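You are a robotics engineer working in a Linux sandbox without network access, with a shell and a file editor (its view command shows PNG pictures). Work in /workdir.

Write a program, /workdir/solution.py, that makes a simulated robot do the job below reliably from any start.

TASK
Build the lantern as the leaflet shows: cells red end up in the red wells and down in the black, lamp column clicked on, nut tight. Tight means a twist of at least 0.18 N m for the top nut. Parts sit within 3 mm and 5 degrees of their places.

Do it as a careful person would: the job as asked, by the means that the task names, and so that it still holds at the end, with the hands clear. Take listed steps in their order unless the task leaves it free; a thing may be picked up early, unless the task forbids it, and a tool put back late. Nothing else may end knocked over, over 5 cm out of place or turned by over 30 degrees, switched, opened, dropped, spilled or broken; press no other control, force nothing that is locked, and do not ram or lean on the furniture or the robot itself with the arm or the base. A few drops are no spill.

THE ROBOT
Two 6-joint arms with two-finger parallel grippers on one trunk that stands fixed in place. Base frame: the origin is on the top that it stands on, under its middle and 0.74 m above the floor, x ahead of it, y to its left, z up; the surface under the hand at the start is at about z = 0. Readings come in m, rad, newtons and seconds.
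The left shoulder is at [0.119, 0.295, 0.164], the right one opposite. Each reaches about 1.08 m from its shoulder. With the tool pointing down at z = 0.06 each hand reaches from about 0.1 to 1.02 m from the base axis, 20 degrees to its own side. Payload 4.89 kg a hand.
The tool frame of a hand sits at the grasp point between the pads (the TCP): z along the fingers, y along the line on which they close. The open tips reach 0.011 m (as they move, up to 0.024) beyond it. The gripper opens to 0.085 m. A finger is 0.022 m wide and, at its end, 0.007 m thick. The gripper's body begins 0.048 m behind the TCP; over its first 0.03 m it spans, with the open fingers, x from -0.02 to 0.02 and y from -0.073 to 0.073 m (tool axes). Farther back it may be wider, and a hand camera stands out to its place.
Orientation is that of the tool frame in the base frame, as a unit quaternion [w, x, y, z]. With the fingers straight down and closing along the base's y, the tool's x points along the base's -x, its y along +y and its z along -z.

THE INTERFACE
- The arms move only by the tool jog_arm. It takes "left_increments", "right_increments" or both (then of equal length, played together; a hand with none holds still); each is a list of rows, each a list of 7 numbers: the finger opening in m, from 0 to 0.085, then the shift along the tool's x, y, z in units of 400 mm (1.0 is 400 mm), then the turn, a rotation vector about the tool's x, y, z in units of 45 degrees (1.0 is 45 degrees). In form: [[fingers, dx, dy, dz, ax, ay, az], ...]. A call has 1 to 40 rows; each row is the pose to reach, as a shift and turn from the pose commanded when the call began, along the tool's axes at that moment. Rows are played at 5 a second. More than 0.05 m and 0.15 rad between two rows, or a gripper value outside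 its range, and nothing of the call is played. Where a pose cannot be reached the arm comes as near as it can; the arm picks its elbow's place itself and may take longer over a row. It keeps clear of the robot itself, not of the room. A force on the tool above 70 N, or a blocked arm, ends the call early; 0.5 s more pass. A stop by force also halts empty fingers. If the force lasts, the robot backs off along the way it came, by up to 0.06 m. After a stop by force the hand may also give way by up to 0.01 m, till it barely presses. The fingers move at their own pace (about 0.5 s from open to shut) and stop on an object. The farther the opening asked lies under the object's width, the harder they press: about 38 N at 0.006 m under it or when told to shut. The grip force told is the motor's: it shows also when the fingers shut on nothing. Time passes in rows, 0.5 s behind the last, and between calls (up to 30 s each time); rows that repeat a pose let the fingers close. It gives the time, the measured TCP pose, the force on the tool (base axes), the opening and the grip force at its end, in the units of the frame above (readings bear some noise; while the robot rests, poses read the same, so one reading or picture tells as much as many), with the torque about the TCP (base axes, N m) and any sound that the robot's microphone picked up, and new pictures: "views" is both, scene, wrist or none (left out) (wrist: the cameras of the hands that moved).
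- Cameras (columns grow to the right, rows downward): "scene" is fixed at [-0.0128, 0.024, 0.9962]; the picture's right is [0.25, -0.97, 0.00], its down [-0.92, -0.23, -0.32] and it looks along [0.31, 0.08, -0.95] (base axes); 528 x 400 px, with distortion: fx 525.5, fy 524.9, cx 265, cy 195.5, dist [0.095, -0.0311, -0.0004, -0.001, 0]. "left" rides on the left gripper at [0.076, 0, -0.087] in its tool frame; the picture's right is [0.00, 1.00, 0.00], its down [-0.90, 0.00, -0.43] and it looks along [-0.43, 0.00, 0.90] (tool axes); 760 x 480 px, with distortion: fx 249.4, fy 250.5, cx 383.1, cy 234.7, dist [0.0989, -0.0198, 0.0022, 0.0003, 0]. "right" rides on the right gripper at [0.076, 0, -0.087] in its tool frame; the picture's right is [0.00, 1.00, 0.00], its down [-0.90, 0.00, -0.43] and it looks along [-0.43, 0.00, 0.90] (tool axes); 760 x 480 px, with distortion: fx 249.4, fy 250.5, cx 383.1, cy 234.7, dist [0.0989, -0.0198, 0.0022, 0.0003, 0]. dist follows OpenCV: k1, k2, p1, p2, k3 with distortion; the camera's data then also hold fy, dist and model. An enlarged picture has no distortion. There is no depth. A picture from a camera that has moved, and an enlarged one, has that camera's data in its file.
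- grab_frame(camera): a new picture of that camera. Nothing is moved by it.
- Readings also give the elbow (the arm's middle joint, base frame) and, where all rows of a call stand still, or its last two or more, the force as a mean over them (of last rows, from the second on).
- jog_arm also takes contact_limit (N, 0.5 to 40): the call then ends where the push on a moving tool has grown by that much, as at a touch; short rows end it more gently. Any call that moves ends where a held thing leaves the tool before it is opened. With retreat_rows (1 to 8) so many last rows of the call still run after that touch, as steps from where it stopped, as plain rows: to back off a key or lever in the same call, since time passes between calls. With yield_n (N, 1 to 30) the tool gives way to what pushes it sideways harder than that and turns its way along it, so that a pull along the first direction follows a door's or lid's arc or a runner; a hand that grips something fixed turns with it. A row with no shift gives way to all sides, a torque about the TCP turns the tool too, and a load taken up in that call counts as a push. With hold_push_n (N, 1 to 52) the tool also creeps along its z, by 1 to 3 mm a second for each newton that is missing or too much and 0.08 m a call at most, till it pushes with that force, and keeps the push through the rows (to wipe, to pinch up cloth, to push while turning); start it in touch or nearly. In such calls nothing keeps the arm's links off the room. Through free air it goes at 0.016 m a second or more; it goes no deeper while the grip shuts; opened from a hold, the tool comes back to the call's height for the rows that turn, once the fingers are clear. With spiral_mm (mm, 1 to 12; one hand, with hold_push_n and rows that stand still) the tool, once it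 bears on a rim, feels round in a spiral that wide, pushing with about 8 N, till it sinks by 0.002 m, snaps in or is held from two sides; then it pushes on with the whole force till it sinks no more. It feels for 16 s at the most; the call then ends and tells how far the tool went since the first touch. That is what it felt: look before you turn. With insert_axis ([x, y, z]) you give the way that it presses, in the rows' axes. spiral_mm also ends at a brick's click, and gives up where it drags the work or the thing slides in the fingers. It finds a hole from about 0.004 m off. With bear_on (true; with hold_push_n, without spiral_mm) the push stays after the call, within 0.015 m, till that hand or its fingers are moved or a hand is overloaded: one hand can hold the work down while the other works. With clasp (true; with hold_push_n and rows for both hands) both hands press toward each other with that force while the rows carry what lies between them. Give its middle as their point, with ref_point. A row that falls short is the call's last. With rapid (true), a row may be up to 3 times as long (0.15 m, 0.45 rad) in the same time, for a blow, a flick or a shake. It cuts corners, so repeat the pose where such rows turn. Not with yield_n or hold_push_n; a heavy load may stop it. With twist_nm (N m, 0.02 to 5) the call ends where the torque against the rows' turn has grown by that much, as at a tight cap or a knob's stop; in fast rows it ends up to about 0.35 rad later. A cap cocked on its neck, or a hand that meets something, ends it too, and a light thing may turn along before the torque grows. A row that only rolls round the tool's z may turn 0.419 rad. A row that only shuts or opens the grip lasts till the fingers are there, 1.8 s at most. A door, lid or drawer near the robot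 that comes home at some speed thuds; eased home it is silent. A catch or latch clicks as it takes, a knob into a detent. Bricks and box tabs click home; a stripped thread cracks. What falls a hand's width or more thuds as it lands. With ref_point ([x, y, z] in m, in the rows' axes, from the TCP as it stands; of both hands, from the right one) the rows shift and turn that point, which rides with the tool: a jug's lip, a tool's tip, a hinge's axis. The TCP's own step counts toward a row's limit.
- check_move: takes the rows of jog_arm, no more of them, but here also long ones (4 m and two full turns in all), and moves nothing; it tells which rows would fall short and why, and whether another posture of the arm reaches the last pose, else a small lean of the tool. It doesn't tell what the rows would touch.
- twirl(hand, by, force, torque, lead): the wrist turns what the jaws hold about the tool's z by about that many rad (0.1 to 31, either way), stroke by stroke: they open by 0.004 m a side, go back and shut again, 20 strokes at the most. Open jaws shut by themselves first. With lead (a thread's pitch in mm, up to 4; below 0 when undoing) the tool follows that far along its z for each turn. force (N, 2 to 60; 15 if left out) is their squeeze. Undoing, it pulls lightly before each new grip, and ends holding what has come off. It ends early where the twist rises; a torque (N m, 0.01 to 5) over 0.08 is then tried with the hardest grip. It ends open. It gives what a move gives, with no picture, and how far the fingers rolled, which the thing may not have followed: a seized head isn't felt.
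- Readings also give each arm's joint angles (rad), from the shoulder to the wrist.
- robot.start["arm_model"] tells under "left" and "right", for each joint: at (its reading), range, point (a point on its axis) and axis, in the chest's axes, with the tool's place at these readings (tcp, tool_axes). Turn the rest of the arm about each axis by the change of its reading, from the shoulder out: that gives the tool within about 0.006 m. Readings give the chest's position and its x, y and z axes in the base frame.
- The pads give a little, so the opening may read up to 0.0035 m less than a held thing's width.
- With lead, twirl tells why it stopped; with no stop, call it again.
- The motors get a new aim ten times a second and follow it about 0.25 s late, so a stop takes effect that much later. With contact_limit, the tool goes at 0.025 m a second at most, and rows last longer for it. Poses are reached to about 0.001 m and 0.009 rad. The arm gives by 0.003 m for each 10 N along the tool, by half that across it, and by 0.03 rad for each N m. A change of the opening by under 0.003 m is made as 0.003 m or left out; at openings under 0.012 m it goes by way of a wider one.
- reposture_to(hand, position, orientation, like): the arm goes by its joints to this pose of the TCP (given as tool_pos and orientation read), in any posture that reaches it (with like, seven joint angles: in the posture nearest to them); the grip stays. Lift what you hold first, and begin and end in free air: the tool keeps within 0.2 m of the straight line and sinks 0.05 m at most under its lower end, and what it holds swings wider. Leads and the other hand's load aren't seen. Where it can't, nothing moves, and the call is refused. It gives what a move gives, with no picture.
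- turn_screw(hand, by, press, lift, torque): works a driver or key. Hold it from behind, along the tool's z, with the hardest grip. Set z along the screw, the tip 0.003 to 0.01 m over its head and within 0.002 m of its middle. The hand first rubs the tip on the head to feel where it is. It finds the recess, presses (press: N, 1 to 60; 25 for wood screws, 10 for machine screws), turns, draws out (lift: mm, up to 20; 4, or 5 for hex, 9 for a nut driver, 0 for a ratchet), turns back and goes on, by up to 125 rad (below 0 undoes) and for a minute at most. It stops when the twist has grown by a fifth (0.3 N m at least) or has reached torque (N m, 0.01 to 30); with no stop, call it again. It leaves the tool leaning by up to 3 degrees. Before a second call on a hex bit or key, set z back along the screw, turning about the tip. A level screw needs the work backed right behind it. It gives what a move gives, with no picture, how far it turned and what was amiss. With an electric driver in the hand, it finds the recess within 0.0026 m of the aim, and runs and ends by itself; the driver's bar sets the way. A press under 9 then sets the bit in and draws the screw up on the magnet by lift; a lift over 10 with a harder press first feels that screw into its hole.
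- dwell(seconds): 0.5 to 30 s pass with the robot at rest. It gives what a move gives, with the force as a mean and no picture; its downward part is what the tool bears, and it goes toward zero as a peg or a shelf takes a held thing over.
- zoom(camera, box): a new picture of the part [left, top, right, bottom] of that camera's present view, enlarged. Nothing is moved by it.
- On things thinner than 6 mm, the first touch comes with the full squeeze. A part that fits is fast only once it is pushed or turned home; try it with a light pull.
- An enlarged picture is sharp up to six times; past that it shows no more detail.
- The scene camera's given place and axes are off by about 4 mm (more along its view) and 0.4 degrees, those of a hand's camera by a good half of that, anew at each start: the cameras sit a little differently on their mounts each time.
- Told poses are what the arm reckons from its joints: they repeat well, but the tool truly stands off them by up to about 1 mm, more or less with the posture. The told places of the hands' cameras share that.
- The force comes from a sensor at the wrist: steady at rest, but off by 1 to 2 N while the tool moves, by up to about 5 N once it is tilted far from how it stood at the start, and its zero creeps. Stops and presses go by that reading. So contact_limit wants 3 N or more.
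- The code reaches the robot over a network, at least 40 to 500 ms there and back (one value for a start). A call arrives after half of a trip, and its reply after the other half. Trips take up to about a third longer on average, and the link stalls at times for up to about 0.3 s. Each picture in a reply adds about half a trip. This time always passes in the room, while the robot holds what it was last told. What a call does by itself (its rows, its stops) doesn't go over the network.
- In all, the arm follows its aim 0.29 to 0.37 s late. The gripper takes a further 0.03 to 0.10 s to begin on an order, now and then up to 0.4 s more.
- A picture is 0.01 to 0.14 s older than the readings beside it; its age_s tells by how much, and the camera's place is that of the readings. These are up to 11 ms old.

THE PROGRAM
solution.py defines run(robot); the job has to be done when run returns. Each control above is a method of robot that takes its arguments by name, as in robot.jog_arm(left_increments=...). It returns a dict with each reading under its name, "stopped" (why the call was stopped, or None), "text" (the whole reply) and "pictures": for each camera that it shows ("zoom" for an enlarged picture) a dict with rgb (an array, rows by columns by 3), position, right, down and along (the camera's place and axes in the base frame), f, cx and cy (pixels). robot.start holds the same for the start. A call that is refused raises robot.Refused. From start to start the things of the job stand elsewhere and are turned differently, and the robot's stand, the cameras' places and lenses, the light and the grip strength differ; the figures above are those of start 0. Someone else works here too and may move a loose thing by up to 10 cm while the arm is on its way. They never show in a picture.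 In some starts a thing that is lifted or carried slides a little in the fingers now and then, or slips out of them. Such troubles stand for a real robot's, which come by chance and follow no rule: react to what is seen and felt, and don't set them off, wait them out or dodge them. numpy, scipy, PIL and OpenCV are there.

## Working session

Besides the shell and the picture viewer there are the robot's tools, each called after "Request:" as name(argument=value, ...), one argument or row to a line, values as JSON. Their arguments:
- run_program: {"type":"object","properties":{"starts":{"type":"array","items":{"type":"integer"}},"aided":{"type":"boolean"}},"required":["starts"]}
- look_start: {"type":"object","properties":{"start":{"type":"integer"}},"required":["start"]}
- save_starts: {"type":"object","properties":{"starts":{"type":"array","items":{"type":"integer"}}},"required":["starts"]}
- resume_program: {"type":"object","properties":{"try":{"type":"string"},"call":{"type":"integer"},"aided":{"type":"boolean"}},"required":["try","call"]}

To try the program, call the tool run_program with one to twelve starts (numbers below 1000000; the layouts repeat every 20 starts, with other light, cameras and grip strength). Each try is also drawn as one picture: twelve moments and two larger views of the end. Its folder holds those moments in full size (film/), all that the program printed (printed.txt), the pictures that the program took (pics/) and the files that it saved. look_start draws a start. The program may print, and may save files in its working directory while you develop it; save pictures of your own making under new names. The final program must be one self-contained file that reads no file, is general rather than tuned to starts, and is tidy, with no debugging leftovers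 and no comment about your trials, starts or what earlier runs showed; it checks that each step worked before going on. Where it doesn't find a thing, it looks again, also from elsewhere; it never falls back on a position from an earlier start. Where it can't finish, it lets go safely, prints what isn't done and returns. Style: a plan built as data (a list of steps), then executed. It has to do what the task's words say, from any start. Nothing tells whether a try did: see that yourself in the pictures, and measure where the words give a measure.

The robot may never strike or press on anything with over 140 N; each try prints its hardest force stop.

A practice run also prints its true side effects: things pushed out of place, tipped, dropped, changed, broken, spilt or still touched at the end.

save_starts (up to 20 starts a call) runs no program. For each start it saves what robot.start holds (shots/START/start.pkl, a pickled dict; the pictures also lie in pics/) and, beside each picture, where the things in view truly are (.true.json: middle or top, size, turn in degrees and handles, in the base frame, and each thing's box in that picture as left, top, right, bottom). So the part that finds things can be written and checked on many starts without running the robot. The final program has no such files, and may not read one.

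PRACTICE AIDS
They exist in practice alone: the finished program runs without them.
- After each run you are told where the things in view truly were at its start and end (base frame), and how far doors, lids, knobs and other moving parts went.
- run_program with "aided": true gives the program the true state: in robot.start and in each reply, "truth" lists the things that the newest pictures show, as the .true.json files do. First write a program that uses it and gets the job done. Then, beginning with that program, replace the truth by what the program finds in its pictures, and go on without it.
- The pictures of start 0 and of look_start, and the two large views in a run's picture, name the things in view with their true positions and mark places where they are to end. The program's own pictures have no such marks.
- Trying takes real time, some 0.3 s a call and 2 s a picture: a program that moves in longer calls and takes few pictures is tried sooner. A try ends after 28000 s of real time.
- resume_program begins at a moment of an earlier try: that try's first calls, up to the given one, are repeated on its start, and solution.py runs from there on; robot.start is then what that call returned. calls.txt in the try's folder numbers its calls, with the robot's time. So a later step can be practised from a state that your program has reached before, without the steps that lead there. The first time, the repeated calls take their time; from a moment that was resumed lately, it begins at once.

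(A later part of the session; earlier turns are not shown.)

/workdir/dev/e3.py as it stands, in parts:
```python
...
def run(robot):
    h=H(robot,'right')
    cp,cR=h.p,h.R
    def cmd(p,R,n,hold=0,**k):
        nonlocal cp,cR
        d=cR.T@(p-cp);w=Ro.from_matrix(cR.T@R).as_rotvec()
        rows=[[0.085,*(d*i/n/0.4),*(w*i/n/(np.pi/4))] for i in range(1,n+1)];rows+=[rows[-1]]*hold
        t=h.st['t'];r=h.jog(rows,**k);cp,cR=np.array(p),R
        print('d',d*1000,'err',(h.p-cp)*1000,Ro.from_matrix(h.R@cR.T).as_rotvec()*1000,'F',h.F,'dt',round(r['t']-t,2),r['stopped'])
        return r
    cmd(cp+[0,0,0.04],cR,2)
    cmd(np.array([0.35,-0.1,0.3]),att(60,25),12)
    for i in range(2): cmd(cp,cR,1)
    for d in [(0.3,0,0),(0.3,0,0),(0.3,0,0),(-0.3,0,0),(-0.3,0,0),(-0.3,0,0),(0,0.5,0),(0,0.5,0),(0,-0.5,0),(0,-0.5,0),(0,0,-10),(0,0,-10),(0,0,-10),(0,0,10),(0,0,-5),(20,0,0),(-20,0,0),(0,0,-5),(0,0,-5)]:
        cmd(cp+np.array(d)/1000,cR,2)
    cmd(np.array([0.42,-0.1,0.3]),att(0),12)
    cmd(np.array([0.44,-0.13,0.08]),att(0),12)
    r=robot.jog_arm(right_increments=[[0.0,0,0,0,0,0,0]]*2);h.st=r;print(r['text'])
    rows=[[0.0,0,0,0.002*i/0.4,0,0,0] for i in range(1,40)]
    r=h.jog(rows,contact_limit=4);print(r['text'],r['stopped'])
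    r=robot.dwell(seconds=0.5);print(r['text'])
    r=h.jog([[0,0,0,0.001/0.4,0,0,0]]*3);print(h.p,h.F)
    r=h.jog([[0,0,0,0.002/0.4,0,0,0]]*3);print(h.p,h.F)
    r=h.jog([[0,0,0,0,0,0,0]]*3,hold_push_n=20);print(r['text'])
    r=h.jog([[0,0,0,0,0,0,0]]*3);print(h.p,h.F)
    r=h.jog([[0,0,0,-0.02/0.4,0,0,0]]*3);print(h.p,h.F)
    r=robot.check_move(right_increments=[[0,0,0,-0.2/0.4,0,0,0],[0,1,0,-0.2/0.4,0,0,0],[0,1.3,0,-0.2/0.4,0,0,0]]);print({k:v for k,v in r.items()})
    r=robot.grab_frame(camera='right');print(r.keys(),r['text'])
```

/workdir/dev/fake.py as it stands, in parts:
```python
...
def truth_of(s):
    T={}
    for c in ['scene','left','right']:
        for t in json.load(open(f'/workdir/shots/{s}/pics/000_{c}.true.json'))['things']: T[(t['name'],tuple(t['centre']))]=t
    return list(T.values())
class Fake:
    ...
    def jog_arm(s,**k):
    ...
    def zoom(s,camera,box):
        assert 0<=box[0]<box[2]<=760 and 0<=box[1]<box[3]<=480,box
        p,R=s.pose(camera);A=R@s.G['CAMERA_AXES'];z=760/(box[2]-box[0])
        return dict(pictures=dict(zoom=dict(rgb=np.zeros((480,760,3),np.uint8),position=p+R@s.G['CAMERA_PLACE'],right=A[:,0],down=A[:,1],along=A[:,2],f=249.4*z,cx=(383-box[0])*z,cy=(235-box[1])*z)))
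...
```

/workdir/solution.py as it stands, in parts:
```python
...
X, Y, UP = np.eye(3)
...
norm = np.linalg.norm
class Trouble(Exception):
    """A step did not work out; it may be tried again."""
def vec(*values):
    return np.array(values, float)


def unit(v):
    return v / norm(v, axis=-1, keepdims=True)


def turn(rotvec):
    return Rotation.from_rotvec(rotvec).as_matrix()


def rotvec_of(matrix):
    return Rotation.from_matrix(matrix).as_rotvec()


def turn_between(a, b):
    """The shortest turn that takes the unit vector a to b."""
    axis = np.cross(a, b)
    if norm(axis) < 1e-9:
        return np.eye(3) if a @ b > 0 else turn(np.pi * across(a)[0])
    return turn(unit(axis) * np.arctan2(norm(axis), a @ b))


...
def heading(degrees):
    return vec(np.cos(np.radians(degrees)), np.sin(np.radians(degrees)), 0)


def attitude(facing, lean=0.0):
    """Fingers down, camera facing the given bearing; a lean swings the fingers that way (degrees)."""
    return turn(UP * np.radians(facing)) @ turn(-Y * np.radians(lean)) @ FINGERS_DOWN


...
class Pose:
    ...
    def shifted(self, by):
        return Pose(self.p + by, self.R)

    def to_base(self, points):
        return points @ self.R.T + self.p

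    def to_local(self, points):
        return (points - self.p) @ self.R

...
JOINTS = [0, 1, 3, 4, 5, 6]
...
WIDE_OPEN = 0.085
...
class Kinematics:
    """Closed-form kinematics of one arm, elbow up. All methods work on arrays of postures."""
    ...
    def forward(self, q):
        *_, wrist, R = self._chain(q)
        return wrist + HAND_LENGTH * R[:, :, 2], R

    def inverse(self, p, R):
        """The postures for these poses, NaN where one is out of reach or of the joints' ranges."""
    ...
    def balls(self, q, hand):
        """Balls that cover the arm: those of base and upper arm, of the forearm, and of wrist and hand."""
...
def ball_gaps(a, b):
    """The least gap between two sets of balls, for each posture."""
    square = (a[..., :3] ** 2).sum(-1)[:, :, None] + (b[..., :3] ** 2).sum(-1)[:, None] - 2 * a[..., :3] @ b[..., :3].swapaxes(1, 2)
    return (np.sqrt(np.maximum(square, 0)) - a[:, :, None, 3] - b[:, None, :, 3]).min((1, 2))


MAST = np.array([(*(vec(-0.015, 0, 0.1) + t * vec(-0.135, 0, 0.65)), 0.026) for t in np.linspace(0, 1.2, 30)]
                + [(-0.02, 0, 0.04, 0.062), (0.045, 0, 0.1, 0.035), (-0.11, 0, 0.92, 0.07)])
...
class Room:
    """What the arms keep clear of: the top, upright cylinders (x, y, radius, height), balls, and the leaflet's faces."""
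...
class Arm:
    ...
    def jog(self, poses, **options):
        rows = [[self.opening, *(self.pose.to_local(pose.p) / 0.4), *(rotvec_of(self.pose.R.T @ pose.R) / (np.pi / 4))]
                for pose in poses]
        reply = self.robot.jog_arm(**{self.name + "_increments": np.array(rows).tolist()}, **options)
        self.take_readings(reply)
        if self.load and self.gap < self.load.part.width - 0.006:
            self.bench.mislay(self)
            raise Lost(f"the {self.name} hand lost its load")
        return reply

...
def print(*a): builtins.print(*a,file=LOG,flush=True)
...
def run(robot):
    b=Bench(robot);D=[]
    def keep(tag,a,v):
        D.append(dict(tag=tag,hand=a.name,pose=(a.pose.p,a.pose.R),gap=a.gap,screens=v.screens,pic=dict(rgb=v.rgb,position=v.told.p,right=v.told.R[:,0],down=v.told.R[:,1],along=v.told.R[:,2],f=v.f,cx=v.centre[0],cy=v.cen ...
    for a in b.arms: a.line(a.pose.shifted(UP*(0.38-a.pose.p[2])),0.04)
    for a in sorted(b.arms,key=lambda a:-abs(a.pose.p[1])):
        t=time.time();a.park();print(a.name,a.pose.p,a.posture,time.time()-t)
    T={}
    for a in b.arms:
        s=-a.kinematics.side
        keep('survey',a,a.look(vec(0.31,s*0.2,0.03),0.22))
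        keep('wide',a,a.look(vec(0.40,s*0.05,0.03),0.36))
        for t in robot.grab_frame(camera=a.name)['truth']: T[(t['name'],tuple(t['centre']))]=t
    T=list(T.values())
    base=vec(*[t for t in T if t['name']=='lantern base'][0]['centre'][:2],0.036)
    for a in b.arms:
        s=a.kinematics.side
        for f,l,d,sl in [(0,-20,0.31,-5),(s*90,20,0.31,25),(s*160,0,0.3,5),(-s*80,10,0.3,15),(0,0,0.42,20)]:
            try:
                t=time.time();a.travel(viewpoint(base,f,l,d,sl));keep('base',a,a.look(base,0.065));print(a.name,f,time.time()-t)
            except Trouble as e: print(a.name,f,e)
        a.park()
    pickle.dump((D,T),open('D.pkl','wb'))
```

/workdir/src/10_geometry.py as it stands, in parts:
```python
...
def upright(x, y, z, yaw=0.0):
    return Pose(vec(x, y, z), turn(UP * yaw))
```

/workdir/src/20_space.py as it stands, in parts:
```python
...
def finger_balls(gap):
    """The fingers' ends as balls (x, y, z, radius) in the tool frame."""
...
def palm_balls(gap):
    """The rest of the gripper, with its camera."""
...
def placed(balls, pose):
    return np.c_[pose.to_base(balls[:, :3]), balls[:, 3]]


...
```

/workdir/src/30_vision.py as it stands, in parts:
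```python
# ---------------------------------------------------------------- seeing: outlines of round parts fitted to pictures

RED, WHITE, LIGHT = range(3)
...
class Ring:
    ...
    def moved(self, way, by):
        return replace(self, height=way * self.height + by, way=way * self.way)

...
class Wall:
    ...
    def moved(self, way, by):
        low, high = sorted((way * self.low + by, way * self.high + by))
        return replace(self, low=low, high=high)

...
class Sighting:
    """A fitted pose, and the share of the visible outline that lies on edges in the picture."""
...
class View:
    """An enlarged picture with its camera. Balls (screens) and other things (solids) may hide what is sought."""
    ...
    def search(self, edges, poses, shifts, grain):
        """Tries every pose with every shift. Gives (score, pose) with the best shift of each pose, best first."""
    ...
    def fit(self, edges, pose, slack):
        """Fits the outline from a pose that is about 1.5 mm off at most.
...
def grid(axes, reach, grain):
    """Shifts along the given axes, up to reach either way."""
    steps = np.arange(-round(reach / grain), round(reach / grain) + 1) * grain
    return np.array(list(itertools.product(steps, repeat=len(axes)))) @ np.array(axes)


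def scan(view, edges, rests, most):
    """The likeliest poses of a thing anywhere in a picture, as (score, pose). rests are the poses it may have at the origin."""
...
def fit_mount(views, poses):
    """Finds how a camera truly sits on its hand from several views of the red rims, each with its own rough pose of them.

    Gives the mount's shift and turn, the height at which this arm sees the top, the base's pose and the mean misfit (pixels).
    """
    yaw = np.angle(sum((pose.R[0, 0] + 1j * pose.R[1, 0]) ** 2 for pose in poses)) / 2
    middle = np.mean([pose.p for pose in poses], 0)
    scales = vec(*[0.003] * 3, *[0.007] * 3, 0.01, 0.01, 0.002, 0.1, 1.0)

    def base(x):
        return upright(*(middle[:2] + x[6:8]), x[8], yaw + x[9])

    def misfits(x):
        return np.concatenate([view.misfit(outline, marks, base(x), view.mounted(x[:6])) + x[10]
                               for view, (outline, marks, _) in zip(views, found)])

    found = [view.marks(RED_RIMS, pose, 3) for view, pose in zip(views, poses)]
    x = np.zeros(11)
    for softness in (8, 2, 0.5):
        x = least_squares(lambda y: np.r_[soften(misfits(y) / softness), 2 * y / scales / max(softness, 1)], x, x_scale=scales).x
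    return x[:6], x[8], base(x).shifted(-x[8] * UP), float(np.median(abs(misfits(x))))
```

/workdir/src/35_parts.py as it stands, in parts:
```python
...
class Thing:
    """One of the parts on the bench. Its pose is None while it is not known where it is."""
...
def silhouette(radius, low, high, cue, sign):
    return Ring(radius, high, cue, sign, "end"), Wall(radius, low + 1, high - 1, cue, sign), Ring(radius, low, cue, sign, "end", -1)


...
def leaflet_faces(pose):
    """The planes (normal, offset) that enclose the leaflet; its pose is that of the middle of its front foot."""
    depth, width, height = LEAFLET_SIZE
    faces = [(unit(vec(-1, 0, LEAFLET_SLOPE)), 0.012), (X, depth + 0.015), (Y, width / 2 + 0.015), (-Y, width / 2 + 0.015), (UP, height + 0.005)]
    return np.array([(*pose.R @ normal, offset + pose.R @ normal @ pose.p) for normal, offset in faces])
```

```bash
cd /workdir && sed -i 's/scales = vec(\*\[0.003\] \* 3, /scales = vec(0.003, 0.003, 0.006, /' src/30_vision.py && cat > src/40_arm.py <<'E'
# ---------------------------------------------------------------- one arm: moving, gripping, looking

CAMERA_PLACE = vec(0.076, 0, -0.087)
CAMERA_AXES = np.array([[0, -0.903, -0.43], [1, 0, 0], [0, -0.43, 0.903]])
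PARKED = vec(0.35, -0.2, 0.95, 0.75, np.pi / 2, 0.35)
TRAVEL_MARGIN = 0.012
TOUCH = 4.0


class NoWay(Trouble):
    """The arm cannot get there."""


class Arm:
    def __init__(self, bench, name):
        self.bench, self.robot, self.name = bench, bench.robot, name
        start = self.robot.start
        self.kinematics = Kinematics(start["arm_model"][name], start["chest position"])
        self.lens = start["pictures"][name]
        self.mount, self.level = np.zeros(6), 0.0
        self.opening = WIDE_OPEN
        self.load, self.grasp = None, None
        self.take_readings(start)

    def take_readings(self, reply):
        w, x, y, z = reply[self.name + "_orientation"]
        self.pose = Pose(vec(*reply[self.name + "_tool_pos"]) - self.level * UP, Rotation.from_quat([x, y, z, w]).as_matrix())
        self.posture = vec(*reply[self.name + "_joint angles"])[JOINTS]
        self.gap = reply[self.name + "_finger_gap"]
        self.force = vec(*reply[self.name + "_contact_force"])
        self.torque = vec(*reply[self.name + "_torque"])
        self.reply = reply
        if self.load:
            self.load.pose = self.pose @ self.grasp
        return reply

    def holding(self, pose):
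        """The tool's pose that gives the load this pose."""
        return pose @ self.grasp.inverse()

    # ---- where the arm can go

    def hand(self):
        """Balls in the tool frame that cover the hand and its load."""
        load = [self.load.part.balls(self.grasp)] if self.load else []
        return np.vstack([palm_balls(self.gap), finger_balls(self.gap), *load])

    def body(self, posture):
        return np.concatenate(self.kinematics.balls(posture[None], self.hand()), 1)[0]

    def solve(self, poses):
        return self.kinematics.inverse(np.array([pose.p for pose in poses]), np.array([pose.R for pose in poses]))

    def clearance(self, postures, room, hand):
        """The arm's least distance from the room and from itself in each posture; -1 where there is no posture."""
        gaps, real = np.full(len(postures), -1.0), ~np.isnan(postures).any(1)
        if real.any():
            trunk, forearm, end = self.kinematics.balls(postures[real], hand)
            moving = np.concatenate([trunk[:, 3:], forearm, end], 1)
            gaps[real] = np.min([room.gaps(moving), ball_gaps(end, trunk), ball_gaps(end[:, 9:], forearm)], 0)
        return gaps

    def merit(self, options, room, gap):
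        """From 0 to 1: how much room the arm and its joints have in all the poses of each option, with this opening."""
        poses = [pose for option in options for pose in option]
        postures, limits = self.solve(poses), self.kinematics.limits
        ease = np.nan_to_num(np.minimum(postures - limits[:, 0], limits[:, 1] - postures).min(1))
        arm_room = self.clearance(postures, room, palm_balls(gap))
        fingers = finger_balls(gap)
        finger_room = room.gaps(np.array([placed(fingers, pose) for pose in poses])) + 0.001
        merits = np.sqrt(np.clip([ease / 0.4, arm_room / 0.025, finger_room / 0.01], 0, 1))
        return merits.reshape(3, len(options), -1).min(2).prod(0)

    def stretch(self, a, b, straight):
        """Closely spaced postures from a to b: in step by the joints, or with the tool on a straight line."""
        (start, end), _ = self.kinematics.forward(np.array([a, b]))
        share = np.linspace(0, 1, 2 + int(max(norm(end - start) / 0.008, abs(b - a).max() / 0.03)))[:, None]
        postures = a + share * (b - a)
        if straight:
            postures = self.kinematics.inverse(start + share * (end - start), self.kinematics.forward(postures)[1])
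        return postures if abs(np.diff(postures, axis=0)).max() < 0.15 else None

    def detours(self, goal):
        """Lists of poses to go by, the lowest and shortest first."""
        yield []
        here = self.pose
        for height in max(here.p[2], goal.p[2]) + vec(0, 0.03, 0.06, 0.1, 0.15, 0.22):
            above = [Pose(vec(*pose.p[:2], height), pose.R) for pose in (here, goal)]
            yield from (above[:1], above[1:], above)
        chance = np.random.default_rng(0)
        for _ in range(300):
            ends = [pose.shifted(chance.uniform(0, 0.15) * unit(UP - chance.uniform(0, 3) * pose.axis)) for pose in (here, goal)]
            middle = Pose(chance.uniform([0.25, -0.4, 0.15], [0.5, 0.4, 0.5]), attitude(chance.uniform(-180, 180)))
            yield [via for via in (ends[0], middle, ends[1]) if chance.random() < 0.75]

    def route(self, goal):
        """Legs of closely spaced poses that lead to the goal, clear of everything."""
        room, hand = self.bench.room(self), self.hand()
        ends = self.clearance(np.vstack([self.posture, self.solve([goal])]), room, hand)
        if ends[1] < 0:
            raise NoWay(f"the {self.name} arm has no room where it should go")
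        least = min(TRAVEL_MARGIN, ends.min() - 0.001)

        def free(postures):
            return postures is not None and all(self.clearance(some, room, hand).min() >= least for some in (postures[::8], postures))

        for vias in self.detours(goal):
            stops = np.vstack([self.posture, self.solve(vias + [goal])])
            if self.clearance(stops, room, hand).min() < least:
                continue
            legs = []
            for a, b in zip(stops, stops[1:]):
                legs.append(next(filter(free, (self.stretch(a, b, straight) for straight in (True, False))), None))
                if legs[-1] is None:
                    break
            else:
                return [[Pose(p, R) for p, R in zip(*self.kinematics.forward(leg[1:]))] for leg in legs]
        raise NoWay(f"the {self.name} arm finds no free way")

    # ---- moving

    def jog(self, poses, **options):
        rows = [[self.opening, *(self.pose.to_local(pose.p) / 0.4), *(rotvec_of(self.pose.R.T @ pose.R) / (np.pi / 4))]
                for pose in poses]
        self.take_readings(self.robot.jog_arm(**{self.name + "_increments": np.array(rows).tolist()}, **options))
        if self.load and self.gap < self.load.part.width - 0.0045:
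            lost, self.load = self.load, None
            lost.pose = None
            raise Trouble(f"the {lost.part.name} slipped out of the {self.name} hand")
        return self.reply

    def travel(self, goal):
        """Goes to a pose by a free way, in rows as long as suits the load."""
        stride, swing = (0.026, 0.10) if self.load else (0.044, 0.13)
        legs, rows = self.route(goal), [self.pose]
        for leg in legs:
            for pose, following in zip(leg, leg[1:]):
                if norm(following.p - rows[-1].p) > stride or norm(rotvec_of(rows[-1].R.T @ following.R)) > swing:
                    rows.append(pose)
            rows += [goal] if leg is legs[-1] else [leg[-1]] * 2
        rows = rows[1:]
        while rows:
            count = 1
            while count < min(40, len(rows)) and norm(rotvec_of(self.pose.R.T @ rows[count].R)) < 2.9:
                count += 1
            reply = self.jog(rows[:count])
            if reply["stopped"] or norm(self.pose.p - rows[count - 1].p) > 0.005:
                raise Trouble(f"the {self.name} arm was held up on its way: {reply['stopped']}")
            rows = rows[count:]

    def park(self):
        if abs(self.posture - PARKED).max() > 0.05:
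            (p,), (R,) = self.kinematics.forward(PARKED[None])
            self.travel(Pose(p, R))

    def line(self, goal, stride=0.02, **options):
        """Goes straight to a pose close by. Tells whether it got there without being stopped."""
        start, spin = self.pose, rotvec_of(goal.R @ self.pose.R.T)
        count = int(np.clip(np.ceil(max(norm(goal.p - start.p) / stride, norm(spin) / 0.08)), 1, 40))
        rows = [Pose(start.p + share * (goal.p - start.p), turn(share * spin) @ start.R) for share in np.arange(1, count + 1) / count]
        return not self.jog(rows, **options)["stopped"]

    def feel(self, goal, force=TOUCH):
        """Goes slowly to a pose close by, until it touches something. Tells whether it got there."""
        return self.line(goal, stride=0.004, contact_limit=force)

    def settle(self, goal, within=0.00025):
        """Goes to a pose close by and works off the play in the joints by small corrections."""
        for _ in range(5):
            if norm((goal.p - self.pose.p) * [1, 1, 0.4]) < within and norm(rotvec_of(goal.R @ self.pose.R.T)) < 0.005:
                return
            if not self.line(goal):
                raise Trouble(f"the {self.name} hand met something")

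    def set_fingers(self, opening):
        self.opening = float(np.clip(opening, 0, WIDE_OPEN))
        self.jog([self.pose] * 2)

    # ---- looking

    def look(self, point, radius):
        """An enlarged picture that holds the ball of this radius round the point."""
        lens, size = self.lens, vec(*self.lens["rgb"].shape[1::-1])
        corners = (self.pose.to_local(point + radius * np.vstack([np.eye(3), -np.eye(3)])) - CAMERA_PLACE) @ CAMERA_AXES
        flat = corners[:, :2] / np.maximum(corners[:, 2:], 0.02)
        square = np.minimum((flat ** 2).sum(1, keepdims=True), 3)
        pixels = flat * (1 + lens["dist"][0] * square + lens["dist"][1] * square ** 2) * lens["f"] + [lens["cx"], lens["cy"]]
        low, high = pixels.min(0), pixels.max(0)
        half = size / 2 * np.clip(((high - low) / size).max(), 1 / 6, 0.99)
        middle = np.clip((low + high) / 2, half, size - half)
        reply = self.robot.zoom(camera=self.name, box=[*(middle - half).tolist(), *(middle + half).tolist()])
        own = np.vstack([palm_balls(self.gap)[4:], finger_balls(self.gap)])
        return View(reply["pictures"]["zoom"], self.mount, self.level, placed(own, self.pose))


def viewpoint(target, facing, lean, distance, slope):
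    """The tool pose whose camera sees the target from this distance, along a line this many degrees off the vertical."""
    R = attitude(facing, lean)
    sight = np.sin(np.radians(slope)) * heading(facing) - np.cos(np.radians(slope)) * UP
    return Pose(target - distance * sight - R @ CAMERA_PLACE, R)


E
cat > src/50_bench.py <<'E'
# ---------------------------------------------------------------- the bench: where things are

STANDING = vec(0.005, 0.005, 0.0001, 0.0005, 0.0005, 0.1)
ANY_HEIGHT = vec(0.005, 0.005, 0.005, 0.0005, 0.0005, 0.1)
IN_HAND = vec(0.003, 0.0005, 0.003, 0.003, 0.05, 0.01)
SURVEY_TILES = ((0.22, 0.08), (0.36, 0.08), (0.22, 0.30), (0.36, 0.30))
CALIBRATION_VIEWS = ((0, -20, 0.31, -5), (90, 20, 0.31, 25), (160, 0, 0.3, 5), (-80, 10, 0.3, 15), (0, 0, 0.42, 20))


class Bench:
    def __init__(self, robot):
        self.robot = robot
        self.arms = [Arm(self, name) for name in ("left", "right")]
        self.base = Thing(BASE)
        self.parts = [Thing(part) for part in (COVER, HOOD, GLOBE, CELL, CELL, CELL, CELL, NUT, REFLECTOR, COLUMN)]
        self.leaflet = None

    def other(self, arm):
        return self.arms[arm is self.arms[0]]

    def known(self):
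        return [thing for thing in [self.base] + self.parts if thing.pose]

    def loose(self, part=None):
        held = [arm.load for arm in self.arms]
        return [thing for thing in self.parts if not thing.fitted and thing not in held and (not part or thing.part.name == part.name)]

    def room(self, arm, without=(), other_parked=False):
        """What this arm has to keep clear of."""
        other = self.other(arm)
        posts = [post for thing in self.known() if thing not in (arm.load, other.load, *without) for post in thing.part.posts(thing.pose)]
        posts += [(*thing.pose.p[:2], 0, 0) for thing in without]
        if self.leaflet is None:
            posts.append((0.6, 0, 0.3, LEAFLET_SIZE[2]))
        faces = np.zeros((0, 4)) if self.leaflet is None else leaflet_faces(self.leaflet)
        return Room(np.array(posts), np.vstack([MAST, other.body(PARKED if other_parked else other.posture)]), faces)

    def park(self):
        for arm in sorted(self.arms, key=lambda arm: -abs(arm.pose.p[1])):
            arm.park()

    # ---- from above

    def find_leaflet(self):
        poses = [upright(0.52, y, 0, np.radians(yaw)) for yaw in range(-30, 31, 2) for y in (-0.2, 0, 0.2)]
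        shifts = grid([X, Y / 2], 0.2, 0.008)
        found = [arm.look(vec(0.4, -0.05 * arm.kinematics.side, 0.03), 0.36).search(LEAFLET_EDGES, poses, shifts, 0.008)[:1]
                 for arm in self.arms]
        score, pose = max(sum(found, []), key=lambda item: item[0], default=(0, None))
        if score < 0.5:
            raise Trouble("the leaflet is not in sight")
        self.leaflet = pose

    def survey(self):
        """Finds the base and all loose parts anew, with both hands up."""
        self.park()
        views = [arm.look(vec(x, -y * arm.kinematics.side, 0.03), 0.13) for arm in self.arms for x, y in SURVEY_TILES]
        for thing in self.loose():
            thing.pose = None
        if not self.base.pose:
            self.spot([self.base], BASE_ROUND, views, 0)
        for part in dict.fromkeys(thing.part for thing in self.loose()):
            self.spot(self.loose(part), part.edges, views, TRAY_FLOOR)

    def spot(self, things, edges, views, floor):
        """Gives these like things the likeliest places that are not taken."""
        candidates = []
        for view in views:
            view.solids = self.known()
            for score, pose in scan(view, edges, [upright(0, 0, floor)], len(things) + 2):
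                if score > 0.4:
                    sighting = view.fit(edges, pose, STANDING)
                    candidates.append((score + sighting.share, sighting.pose))
        things = list(things)
        for quality, pose in sorted(candidates, key=lambda item: -item[0]):
            if things and quality > 1.2 and self.vacant(pose, things[0].part):
                things.pop(0).pose = pose

    def vacant(self, pose, part):
        return all(norm((pose.p - thing.pose.p)[:2]) > 0.7 * (part.radius + thing.part.radius) for thing in self.known())

    # ---- from close by

    def calibrate(self, arm):
        """Learns how the hand's camera sits from several views of the red wells."""
        views, poses = [], []
        turns = np.radians(np.arange(0, 180, 5))
        for facing, *rest in CALIBRATION_VIEWS:
            target = self.base.pose.p + WELL_TOP / 1000 * UP
            try:
                arm.travel(viewpoint(target, facing * arm.kinematics.side, *rest))
            except NoWay:
                continue
            view = arm.look(target, 0.07)
            _, pose = view.search(BASE.edges, [upright(*self.base.pose.p, yaw) for yaw in turns], grid([X, Y], 0.016, 0.002), 0.002)[0]
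            sighting = view.fit(RED_RIMS, view.fit(BASE.edges, pose, ANY_HEIGHT).pose, ANY_HEIGHT)
            if sighting.share > 0.6:
                views.append(view)
                poses.append(sighting.pose)
        if len(views) < 3:
            raise Trouble(f"the {arm.name} camera has too few good views of the base")
        mount, level, pose, misfit = fit_mount(views, poses)
        if misfit > 0.6:
            raise Trouble(f"the {arm.name} camera's views of the base do not agree")
        arm.mount, arm.level, self.base.pose = mount, arm.level + level, pose
        arm.take_readings(arm.reply)

    def sight(self, arm, thing, edges, poses, shifts, slack):
        """Looks at a thing and fits its outline from the best of these poses and shifts."""
        size = np.hypot(thing.part.radius, min(thing.part.height, 0.08) / 2)
        view = arm.look(thing.pose.to_base(min(thing.part.height, 0.08) / 2 * UP), size + abs(shifts).max())
        view.solids = [other for other in self.known() if other is not thing and other.part is not GLOBE]
        found = view.search(edges, poses, shifts, 0.0012)
        sightings = [view.fit(edges, pose, slack) for _, pose in found[:3]]
        return max(sightings, key=lambda sighting: sighting.share, default=Sighting(thing.pose, 0.0))

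    def check_place(self, arm, thing, reach):
        """Measures where a standing part is, within reach of where it was."""
        starts = [Pose(vec(*thing.pose.p[:2], floor), thing.pose.R) for floor in (TRAY_FLOOR, 0)]
        sighting = self.sight(arm, thing, thing.part.edges, starts, grid([X, Y], reach, 0.0012), STANDING)
        if sighting.share < 0.5:
            raise Trouble(f"the {thing.part.name} is not where it was")
        thing.pose = sighting.pose

    def check_load(self, arm):
        """Measures how the load sits in the fingers."""
        thing = arm.load
        pads = thing.pose.to_base(thing.part.grip * UP)
        poses = [thing.pose.turned(turn(arm.pose.R[:, 1] * np.radians(pitch)), pads) for pitch in (0, -6, 6, -12, 12)]
        sighting = self.sight(arm, thing, thing.part.edges, poses, grid(arm.pose.R.T[::2], 0.007, 0.0012), IN_HAND)
        if sighting.share < 0.4:
            raise Trouble(f"the {thing.part.name} sits badly in the {arm.name} hand")
        thing.pose = sighting.pose
        arm.grasp = arm.pose.inverse() @ thing.pose

    def lantern_edges(self):
        if any(thing.fitted and thing.part is COVER for thing in self.parts):
            return silhouette(56, 2, 68, RED, -1) + moved(COVER.edges[3:-1], 1, 1000 * COVER.seat)
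        return BASE.edges

    def check_base(self, arm):
        """Measures where the lantern stands, and takes what is fitted along."""
        base, edges = self.base, self.lantern_edges()
        view = arm.look(base.pose.p + 0.035 * UP, 0.075)
        view.solids = [thing for thing in self.known() if thing is not base and thing.part not in (GLOBE, COVER) or thing is arm.load]
        found = view.search(edges, [base.pose], grid([X, Y], 0.008, 0.0012), 0.0012)
        sighting = view.fit(edges, found[0][1], STANDING) if found else Sighting(base.pose, 0.0)
        if sighting.share < 0.45:
            raise Trouble("the base is not where it was")
        change = sighting.pose @ base.pose.inverse()
        for thing in [base] + [thing for thing in self.parts if thing.fitted]:
            thing.pose = change @ thing.pose


E
cat > src/60_skills.py <<'E'
# ---------------------------------------------------------------- handling the parts

FINGER_PLAY = 0.005
SQUEEZE = 0.008
HOVER = 0.045
SPINS = np.arange(-180, 180, 15)


def best(options, merits):
    """The option with the highest merit, and that merit."""
    return options[int(np.argmax(merits))], float(np.max(merits))


def grip_merits(bench, arm, thing, spins):
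    """How well the arm can take a standing part with its camera facing each of these bearings."""
    part = thing.part
    grips = [upright(*thing.pose.p) @ part.grasp(spin).inverse() for spin in spins]
    room = bench.room(arm, [thing], other_parked=True)
    return arm.merit([(grip, grip.shifted(HOVER * UP)) for grip in grips], room, part.width + 2 * FINGER_PLAY)


def seat_place(bench, well):
    """Where a part goes: into the well at this bearing from the base's first red one, or (None) onto the rod."""
    return bench.base.pose.p if well is None else bench.base.pose.to_base(WELL_CIRCLE / 1000 * heading(well))


def hover_height(part):
    return CELL.seat + CELL.height + 0.018 if part.name == CELL.name else ROD_TOP + 0.018


def seat_facing(bench, arm, part, well, near=None):
    """The bearing that suits the arm best for putting the part in its place, and its merit."""
    x, y, _ = seat_place(bench, well)
    spins = SPINS
    if well is not None:
        spins = np.degrees(np.arctan2(bench.base.pose.p[1] - y, bench.base.pose.p[0] - x)) + np.arange(-40, 41, 8)
    options = [[upright(x, y, z) @ part.grasp(spin).inverse() for z in (part.seat, hover_height(part))] for spin in spins]
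    room = bench.room(arm, other_parked=True)
    if well is None:
        room.posts = room.posts[norm(room.posts[:, :2] - [x, y], axis=1) > 0.01].tolist() + [(x, y, 0.056, 0.03)]
    merits = arm.merit(options, room, part.width + 0.007)
    if near is not None:
        merits *= 1 + 0.1 * np.cos(np.radians(spins - near))
    return best(spins, merits)


def pick(bench, arm, thing, facing):
    """Takes a standing part, the camera facing about this way if there is room for that."""
    part = thing.part
    spin, merit = best(SPINS, grip_merits(bench, arm, thing, SPINS) * (1 + 0.1 * np.cos(np.radians(SPINS - facing))))
    if merit <= 0:
        raise NoWay(f"the {arm.name} hand has no room round the {part.name}")
    thing.pose = upright(*thing.pose.p, np.radians(spin))

    def grip():
        return upright(*thing.pose.p, np.radians(spin)) @ part.grasp(0).inverse()

    bench.other(arm).park()
    arm.set_fingers(part.width + 2 * FINGER_PLAY)
    arm.travel(grip().shifted(HOVER * UP))
    bench.check_place(arm, thing, 0.015)
    arm.line(grip().shifted((part.height - part.grip + 0.018) * UP))
    if not arm.feel(grip()):
        raise Trouble(f"the fingers met something beside the {part.name}")
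    bench.check_place(arm, thing, 0.004)
    arm.settle(grip(), 0.0005)
    close_on(arm, thing)
    arm.line(arm.pose.shifted(0.02 * UP), stride=0.007)


def close_on(arm, thing):
    """Shuts the fingers on a thing that stands between them."""
    arm.set_fingers(thing.part.width - SQUEEZE)
    if abs(arm.gap - thing.part.width + 0.001) > 0.003:
        raise Trouble(f"the fingers did not close on the {thing.part.name}")
    arm.load, arm.grasp = thing, arm.pose.inverse() @ thing.pose
    arm.grasp.p[1] = 0


def let_go(arm, play=0.0035):
    thing, arm.load = arm.load, None
    arm.set_fingers(thing.part.width + 2 * play)


def end_for_end(thing):
    """The pose of a thing as seen from its other end."""
    return thing.pose @ Pose(thing.part.height * UP, turn(np.pi * Y))


def meeting(bench, giver, taker):
    """Poses low over the bench in which the two hands can hold the giver's load by its two ends."""
    thing, part = giver.load, giver.load.part
    other_end = Pose(part.height * UP, turn(np.pi * Y))
    spins = np.radians(np.arange(0, 360, 30))
    rooms = [bench.room(arm, other_parked=True) for arm in (giver, taker)]
    for room in rooms:
        room.balls = MAST
    chance, found = np.random.default_rng(0), []
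    for height in np.arange(0.08, 0.4, 0.03):
        for _ in range(40):
            middle = vec(*np.clip(thing.pose.p[:2] + chance.uniform(-0.15, 0.15, 2), [0.2, -0.3], [0.45, 0.3]), height)
            axis = unit(-giver.kinematics.side * Y + chance.uniform(-1, 1, 3) * [1, 0, 0.6])
            held = [Pose(middle - part.height / 2 * axis, turn_between(UP, axis) @ turn(spin * UP)) for spin in spins]
            sides = []
            for arm, room, grasp, poses in zip((giver, taker), rooms, (giver.grasp, part.grasp(0)), (held, [pose @ other_end for pose in held])):
                grips = [pose @ grasp.inverse() for pose in poses]
                options = [(grip, grip.shifted(HOVER * pose.axis)) for grip, pose in zip(grips, poses)]
                sides.append(best(grips, arm.merit(options, room, part.width + 0.02) * [1 + 0.1 * grip.R[2, 0] for grip in grips]))
                if sides[-1][1] <= 0:
                    break
            else:
                (give, first), (take, second) = sides
                bodies = [arm.body(arm.solve([pose])[0])[:30][None] for arm, pose in ((giver, give), (taker, take))]
                if ball_gaps(*bodies)[0] > 0.03:
                    found.append((first * second - 2 * height, first * second, give, take))
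        if any(merit > 0.8 for _, merit, *_ in found):
            break
    if not found:
        raise NoWay("the hands find no place to meet")
    return max(found, key=lambda item: item[0])[2:]


def turn_over(bench, giver, taker):
    """Passes a cell end to end from one hand to the other."""
    thing = giver.load
    give, take = meeting(bench, giver, taker)
    giver.travel(give)
    away = -thing.pose.axis
    taker.set_fingers(thing.part.width + 0.02)
    taker.travel(take.shifted(HOVER * away))
    bench.check_load(giver)
    turned = end_for_end(thing)
    facing = turned.R.T @ np.cross(take.R[:, 1], turned.axis)
    turned = turned @ upright(0, 0, 0, np.arctan2(facing[1], facing[0]))
    take = turned @ thing.part.grasp(0).inverse()
    taker.line(take.shifted(0.02 * away))
    if not taker.feel(take):
        raise Trouble("the hands met each other")
    taker.settle(take, 0.0005)
    thing.part, thing.pose = TURNED_CELL if thing.part is CELL else CELL, turned
    giver.load = None
    close_on(taker, thing)
    giver.set_fingers(thing.part.width + 0.02)
    giver.line(giver.pose.shifted(-HOVER * away))
    giver.park()


def press(arm, force):
    """Pushes straight down until the force is reached, allowing for the way the arm gives."""
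    way = -UP - arm.pose.axis * arm.pose.axis[2]
    return not arm.feel(arm.pose.shifted((0.00015 * force + 0.004) * way), force)


def set_in(bench, arm, well, facing):
    """Lowers the load into a well or over the rod until it rests."""
    thing, part = arm.load, arm.load.part

    def at(height):
        return arm.holding(upright(*seat_place(bench, well)[:2], height, np.radians(facing)))

    arm.travel(at(hover_height(part)))
    bench.check_base(arm)
    bench.check_load(arm)
    arm.line(at(hover_height(part)))
    arm.line(at(part.entry + 0.008))
    bench.check_load(arm)
    arm.settle(at(part.entry + 0.003))
    arm.feel(at(part.seat - 0.004))


def back_off(arm):
    arm.line(arm.pose.shifted(max(0.05, ROD_TOP + 0.05 - arm.pose.p[2]) * UP))


def fit_part(bench, part, well=None):
    turned = part is TURNED_CELL
    options = []
    for arm in bench.arms:
        facing, merit = seat_facing(bench, arm, part, well)
        picker = bench.other(arm) if turned else arm
        for thing in bench.loose(part):
            if thing.pose:
                mine, others = (grip_merits(bench, hand, thing, SPINS).max() for hand in (picker, bench.other(picker)))
                options.append((merit * mine * (1.2 - 0.2 * others), arm, picker, thing, facing))
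    merit, arm, picker, thing, facing = max(options, key=lambda option: option[0], default=(0,) * 5)
    if merit <= 0:
        raise Trouble(f"no {part.name} is in sight and in reach")
    pick(bench, picker, thing, 90 * picker.kinematics.side if turned else facing)
    if turned:
        turn_over(bench, picker, arm)
    set_in(bench, arm, well, facing)
    press(arm, part.push)
    let_go(arm)
    thing.fitted = True
    back_off(arm)


def get_ready(bench):
    for arm in bench.arms:
        arm.line(arm.pose.shifted((0.38 - arm.pose.p[2]) * UP), stride=0.04)
    bench.park()
    bench.find_leaflet()
    bench.survey()
    for arm in bench.arms:
        bench.calibrate(arm)
        arm.park()
E
cat > dev/tail.py <<'E'


# ================= dev logging
import builtins, time, pickle, traceback, functools
np.set_printoptions(precision=2, suppress=True, linewidth=220)
_LOG = open('log.txt', 'w')
def log(*a): builtins.print(*a, file=_LOG, flush=True)
_S = dict(n=0, depth=0, t=0, views=[])
def _ps(p): return 'None' if p is None else f"{p.p*1000} tilt{np.degrees(np.arctan2(p.axis[:2], abs(p.axis[2])))}{'v' if p.axis[2]<0 else ''}"
class Spy:
    def __init__(s, r): s.r = r; s.start = r.start; s.Refused = r.Refused
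    def __getattr__(s, name):
        def call(**k):
            _S['n'] += 1
            rep = getattr(s.r, name)(**k)
            if name not in ('zoom', 'grab_frame'):
                _S['t'] = rep.get('t', 0)
                for h in ('left', 'right'):
                    if h + '_increments' in k or k.get('hand') == h or name == 'dwell':
                        o = {a: b for a, b in k.items() if 'increments' not in a}
                        extra = {a: b for a, b in rep.items() if not a.startswith(('left_', 'right_', 'chest')) and a not in ('t', 'text', 'pictures', 'truth', 'stopped')}
                        log(f"      #{_S['n']} t{_S['t']:.0f} {name} {h[0]} x{len(k.get(h+'_increments', []))} {o or ''} p{np.array(rep[h+'_tool_pos'])*1000} F{np.array(rep[h+'_contact_force'])} T{np.array(rep[h+'_torque'])*100} gap{rep[h+'_finger_gap']*1000:.1f}/{rep[h+'_grasp_force']} {rep['stopped'] or ''} {extra or ''}")
                if name != 'jog_arm' or 'hold_push_n' in k: log('        TEXT', [l for l in rep.get('text', '').split('\n') if not l.startswith(('left_', 'right_', 'chest', 't:'))])
            else:
                _S['pic'] = rep['pictures'].get('zoom'); _S['picn'] = _S['n']; _S['truth'] = rep.get('truth')
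            return rep
        return call
def _trace(owner, name, show=None):
    f = getattr(owner, name) if isinstance(owner, type) else globals()[name]
    @functools.wraps(f)
    def g(*a, **k):
        d = [getattr(x, 'name', None) or (x.part.name if isinstance(x, Thing) else round(x, 3) if isinstance(x, (int, float)) else '') for x in a]
        t = time.process_time()
        if not show: log('  ' * _S['depth'] + name, *[x for x in d if x != ''])
        _S['depth'] += 1
        try: r = f(*a, **k)
        except Trouble as e: log('  ' * _S['depth'] + '!!', name, e); raise
        finally: _S['depth'] -= 1
        if show: log('  ' * _S['depth'] + name, *[x for x in d if x != ''], show(a, r), f'cpu{time.process_time()-t:.1f}')
        return r
    if isinstance(owner, type): setattr(owner, name, g)
    else: globals()[name] = g
_fit = View.fit
def _fit2(self, edges, pose, slack):
    r = _fit(self, edges, pose, slack); _S['fit'] = r
    if _S.get('keep'): _S['views'].append(dict(n=_S['picn'], tag=_S['keep'], edges=repr(edges), start=(pose.p, pose.R), pose=(r.pose.p, r.pose.R), share=r.share, slack=slack,
        camera=(self.camera.p, self.camera.R), f=self.f, centre=self.centre, screens=self.screens, solids=[(s.part.name, s.pose.p, s.pose.R) for s in self.solids], truth=_S.get('truth')))
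    _S['share'] = max(_S.get('share', 0), r.share)
    return r
View.fit = _fit2
def _keeping(name):
    f = getattr(Bench, name)
    def g(*a, **k):
        _S['keep'] = name; _S['share'] = 0
        try: return f(*a, **k)
        except Trouble: log(f"   pic#{_S['picn']} share {_S['share']:.2f}"); raise
        finally: _S['keep'] = None
    setattr(Bench, name, g)
for _n in dir(Bench):
    if _n.startswith('check_'): _keeping(_n)
_sh = lambda: f"pic#{_S['picn']} share {_S['share']:.2f}"
_trace(Bench, 'check_place', lambda a, r: f"{_sh()} {_ps(a[2].pose)}")
_trace(Bench, 'check_base', lambda a, r: f"{_sh()} {_ps(a[0].base.pose)} yaw {np.degrees(rotvec_of(a[0].base.pose.R)[2]):.1f}")
def _off(arm):
    d = arm.load.part.grasp(0).inverse() @ arm.grasp
    return f"off{(d.to_base(arm.load.part.grip*UP)-arm.load.part.grip*UP)*1000} rot{np.degrees(rotvec_of(d.R))}"
_trace(Bench, 'check_load', lambda a, r: f"{_sh()} {_off(a[1])}")
_trace(Bench, 'calibrate', lambda a, r: f"{a[1].mount[:3]*1000} level {a[1].level*1000:.2f} {_ps(a[0].base.pose)}")
_trace(Bench, 'survey', lambda a, r: ' | '.join(f"{t.part.name} {t.pose and (t.pose.p*1000).round()}{'' if not t.pose or t.pose.axis[2]>0.98 else t.pose.axis}" for t in [a[0].base] + a[0].loose()))
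_trace(Bench, 'find_leaflet', lambda a, r: _ps(a[0].leaflet))
_trace(None, 'meeting', lambda a, r: f"{r[0].p*1000}{r[0].axis} {r[1].p*1000}{r[1].axis}")
for _n in ('fit_part', 'pick', 'turn_over', 'set_in', 'let_go'): _trace(None, _n)
_trace(None, 'press', lambda a, r: f"{r} {a[0].load and _ps(a[0].load.pose)}")
_trace(Arm, 'feel', lambda a, r: f"{r} {a[0].load and _ps(a[0].load.pose)}")
_trace(Arm, 'route', lambda a, r: f"{len(r)} legs")
_run = run
def run(robot):
    try: _run(Spy(robot))
    except Exception: log(traceback.format_exc()); builtins.print('CRASH', traceback.format_exc()[-300:])
    finally: pickle.dump(_S['views'], open('views.pkl', 'wb'))
E
cat > dev/p1.py <<'E'
def run(robot):
    bench = Bench(robot)
    get_ready(bench)
    for part, well in [(CELL, 0), (CELL, 180), (TURNED_CELL, 90), (TURNED_CELL, 270), (COVER, None), (COLUMN, None), (REFLECTOR, None), (GLOBE, None), (HOOD, None), (NUT, None)]:
        fit_part(bench, part, well)
E
cat > build.sh <<'E'
#!/bin/bash
# build.sh final | dev [extra files]
cd /workdir
if [ "$1" = final ]; then cat src/*.py > solution.py; else shift; cat src/*.py "$@" dev/tail.py > solution.py; fi
python3 -m py_compile solution.py && wc -l solution.py
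E
chmod +x build.sh; ./build.sh dev dev/p1.py; cat runs/008_start0/calls.txt | head -8
```

```text
1259 solution.py
1 1.6 s jog_arm
2 2.8 s jog_arm
3 5.5 s jog_arm
4 8.3 s jog_arm
5 8.4 s zoom
6 8.5 s zoom
7 8.7 s grab_frame
8 8.8 s zoom
```

Request:
run_program(
  starts=[0],
  aided=true,
)

```text
start 0: the program ran to its end; ended at 3 s after 2 calls; force stops 0; side effects: none; picture: runs/009_start0/film.png
truly, at the start (base frame, m): lantern base middle [0.258, 0.071, 0.091], turned -7.0 degrees; lantern cell middle [0.21, 0.335, 0.031], turned 180.0 degrees; lantern cell middle [0.21, 0.275, 0.031], turned 180.0 degrees; lantern cell middle [0.27, 0.335, 0.031], turned 180.0 degrees; lantern cell middle [0.27, 0.275, 0.031], turned 180.0 degrees; cell cover middle [0.237, -0.092, 0.032], turned 180.0 degrees; reflector cone middle [0.24, 0.22, 0.014], turned 180.0 degrees; lantern globe middle [0.235, -0.215, 0.044], turned 180.0 degrees; lantern hood middle [0.361, -0.13, 0.022], turned 180.0 degrees; lamp column middle [0.33, 0.335, 0.026], turned 180.0 degrees; top nut middle [0.33, 0.235, 0.014], turned 180.0 degrees; blue shorts middle [0.371, 0.591, 0.034], its own corners (two of the hem, then the upper outer ends) [[0.382, 0.637, 0.001], [0.252, 0.628, 0.001], [0.253, 0.523, 0.005], [0.401, 0.498, 0.002]], the middle of its top edge [0.295, 0.571, 0.001], 18% lying open; lantern leaflet middle [0.579, 0.132, 0.133], turned -82.0 degrees; cell tray middle [0.27, 0.28, 0.007], turned -90.0 degrees; globe tray middle [0.295, -0.15, 0.007], turned -90.0 degrees
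truly, at the end (base frame, m): lantern base middle [0.258, 0.071, 0.091], turned -7.0 degrees; lantern cell middle [0.21, 0.335, 0.031], turned 180.0 degrees; lantern cell middle [0.21, 0.275, 0.031], turned 180.0 degrees; lantern cell middle [0.27, 0.335, 0.031], turned 180.0 degrees; lantern cell middle [0.27, 0.275, 0.031], turned 180.0 degrees; cell cover middle [0.237, -0.092, 0.032], turned 180.0 degrees; reflector cone middle [0.24, 0.22, 0.014], turned 180.0 degrees; lantern globe middle [0.235, -0.215, 0.044], turned 180.0 degrees; lantern hood middle [0.361, -0.13, 0.022], turned 180.0 degrees; lamp column middle [0.33, 0.335, 0.026], turned 180.0 degrees; top nut middle [0.33, 0.235, 0.014], turned 180.0 degrees; lantern leaflet middle [0.579, 0.132, 0.133], turned -82.0 degrees; blue shorts middle [0.371, 0.591, 0.034], its own corners (two of the hem, then the upper outer ends) [[0.382, 0.637, 0.001], [0.252, 0.628, 0.001], [0.253, 0.523, 0.005], [0.401, 0.498, 0.002]], the middle of its top edge [0.295, 0.571, 0.001], 18% lying open; globe tray middle [0.295, -0.15, 0.007], turned -90.0 degrees; cell tray middle [0.27, 0.28, 0.007], turned -90.0 degrees
CRASH pose]
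                 ~~~~~~~~~~^^^^^^
  File "solution.py", line 1215, in g
    try: r = f(*a, **k)
             ~^^^^^^^^^
  File "solution.py", line 713, in route
    raise NoWay(f"the {self.name} arm has no room where it should go")
<run_path>.NoWay: the left arm has no room where it should go
```

```bash
cd /workdir && sed -i 's/moving = np.concatenate(\[trunk\[:, 3:\], forearm, end\], 1)/moving = np.concatenate([trunk[:, 5:], forearm, end], 1)/' src/40_arm.py && cat > dev/layouts.py <<'E'
import sys;sys.path.insert(0,'/workdir/dev')
from fake import truth_of
import numpy as np,pickle
T0=truth_of(0)
groups=[['lantern cell','lamp column','reflector cone','top nut','cell tray'],['cell cover','lantern globe','lantern hood','globe tray']]
L={}
for s in range(20):
    T=truth_of(s);out=[t for t in T if t['name'] in('lantern base','lantern leaflet')];o=''
    for g in groups:
        u=[n for n in g if n!='lantern cell' and any(t['name']==n for t in T)]
        c=lambda T,n:complex(*[t for t in T if t['name']==n][0]['centre'][:2])
        a=np.array([c(T0,n) for n in u]);b=np.array([c(T,n) for n in u])
        if len(u)<2: o+=' MISSING';continue
        r=np.sum((b-b.mean())*np.conj(a-a.mean()));r/=abs(r)
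        o+=' %.1f'%(abs((a-a.mean())*r+b.mean()-b).max()*1000)
        for t in T0:
            if t['name'] in g:
                z=(complex(*t['centre'][:2])-a.mean())*r+b.mean();out.append(dict(t,centre=[z.real,z.imag,t['centre'][2]]))
    print(s,o,len(out));L[s]=out
pickle.dump(L,open('/workdir/dev/layouts.pkl','wb'))
E
python3 dev/layouts.py
```

```text
0  0.0 0.0 14
1  0.4 0.0 14
2  0.0 0.2 14
3  0.0 0.0 14
4  0.0 0.0 14
5  0.0 0.4 14
6  0.0 0.0 14
7  0.0 0.0 14
8  0.0 0.5 14
9  0.0 0.0 14
10  0.0 0.0 14
11  0.0 0.2 14
12  0.0 0.0 14
13  0.0 0.7 14
14  0.0 0.7 14
15  0.0 0.0 14
16  0.0 0.2 14
17  0.4 0.0 14
18  0.0 0.0 14
19  0.0 0.5 14
```

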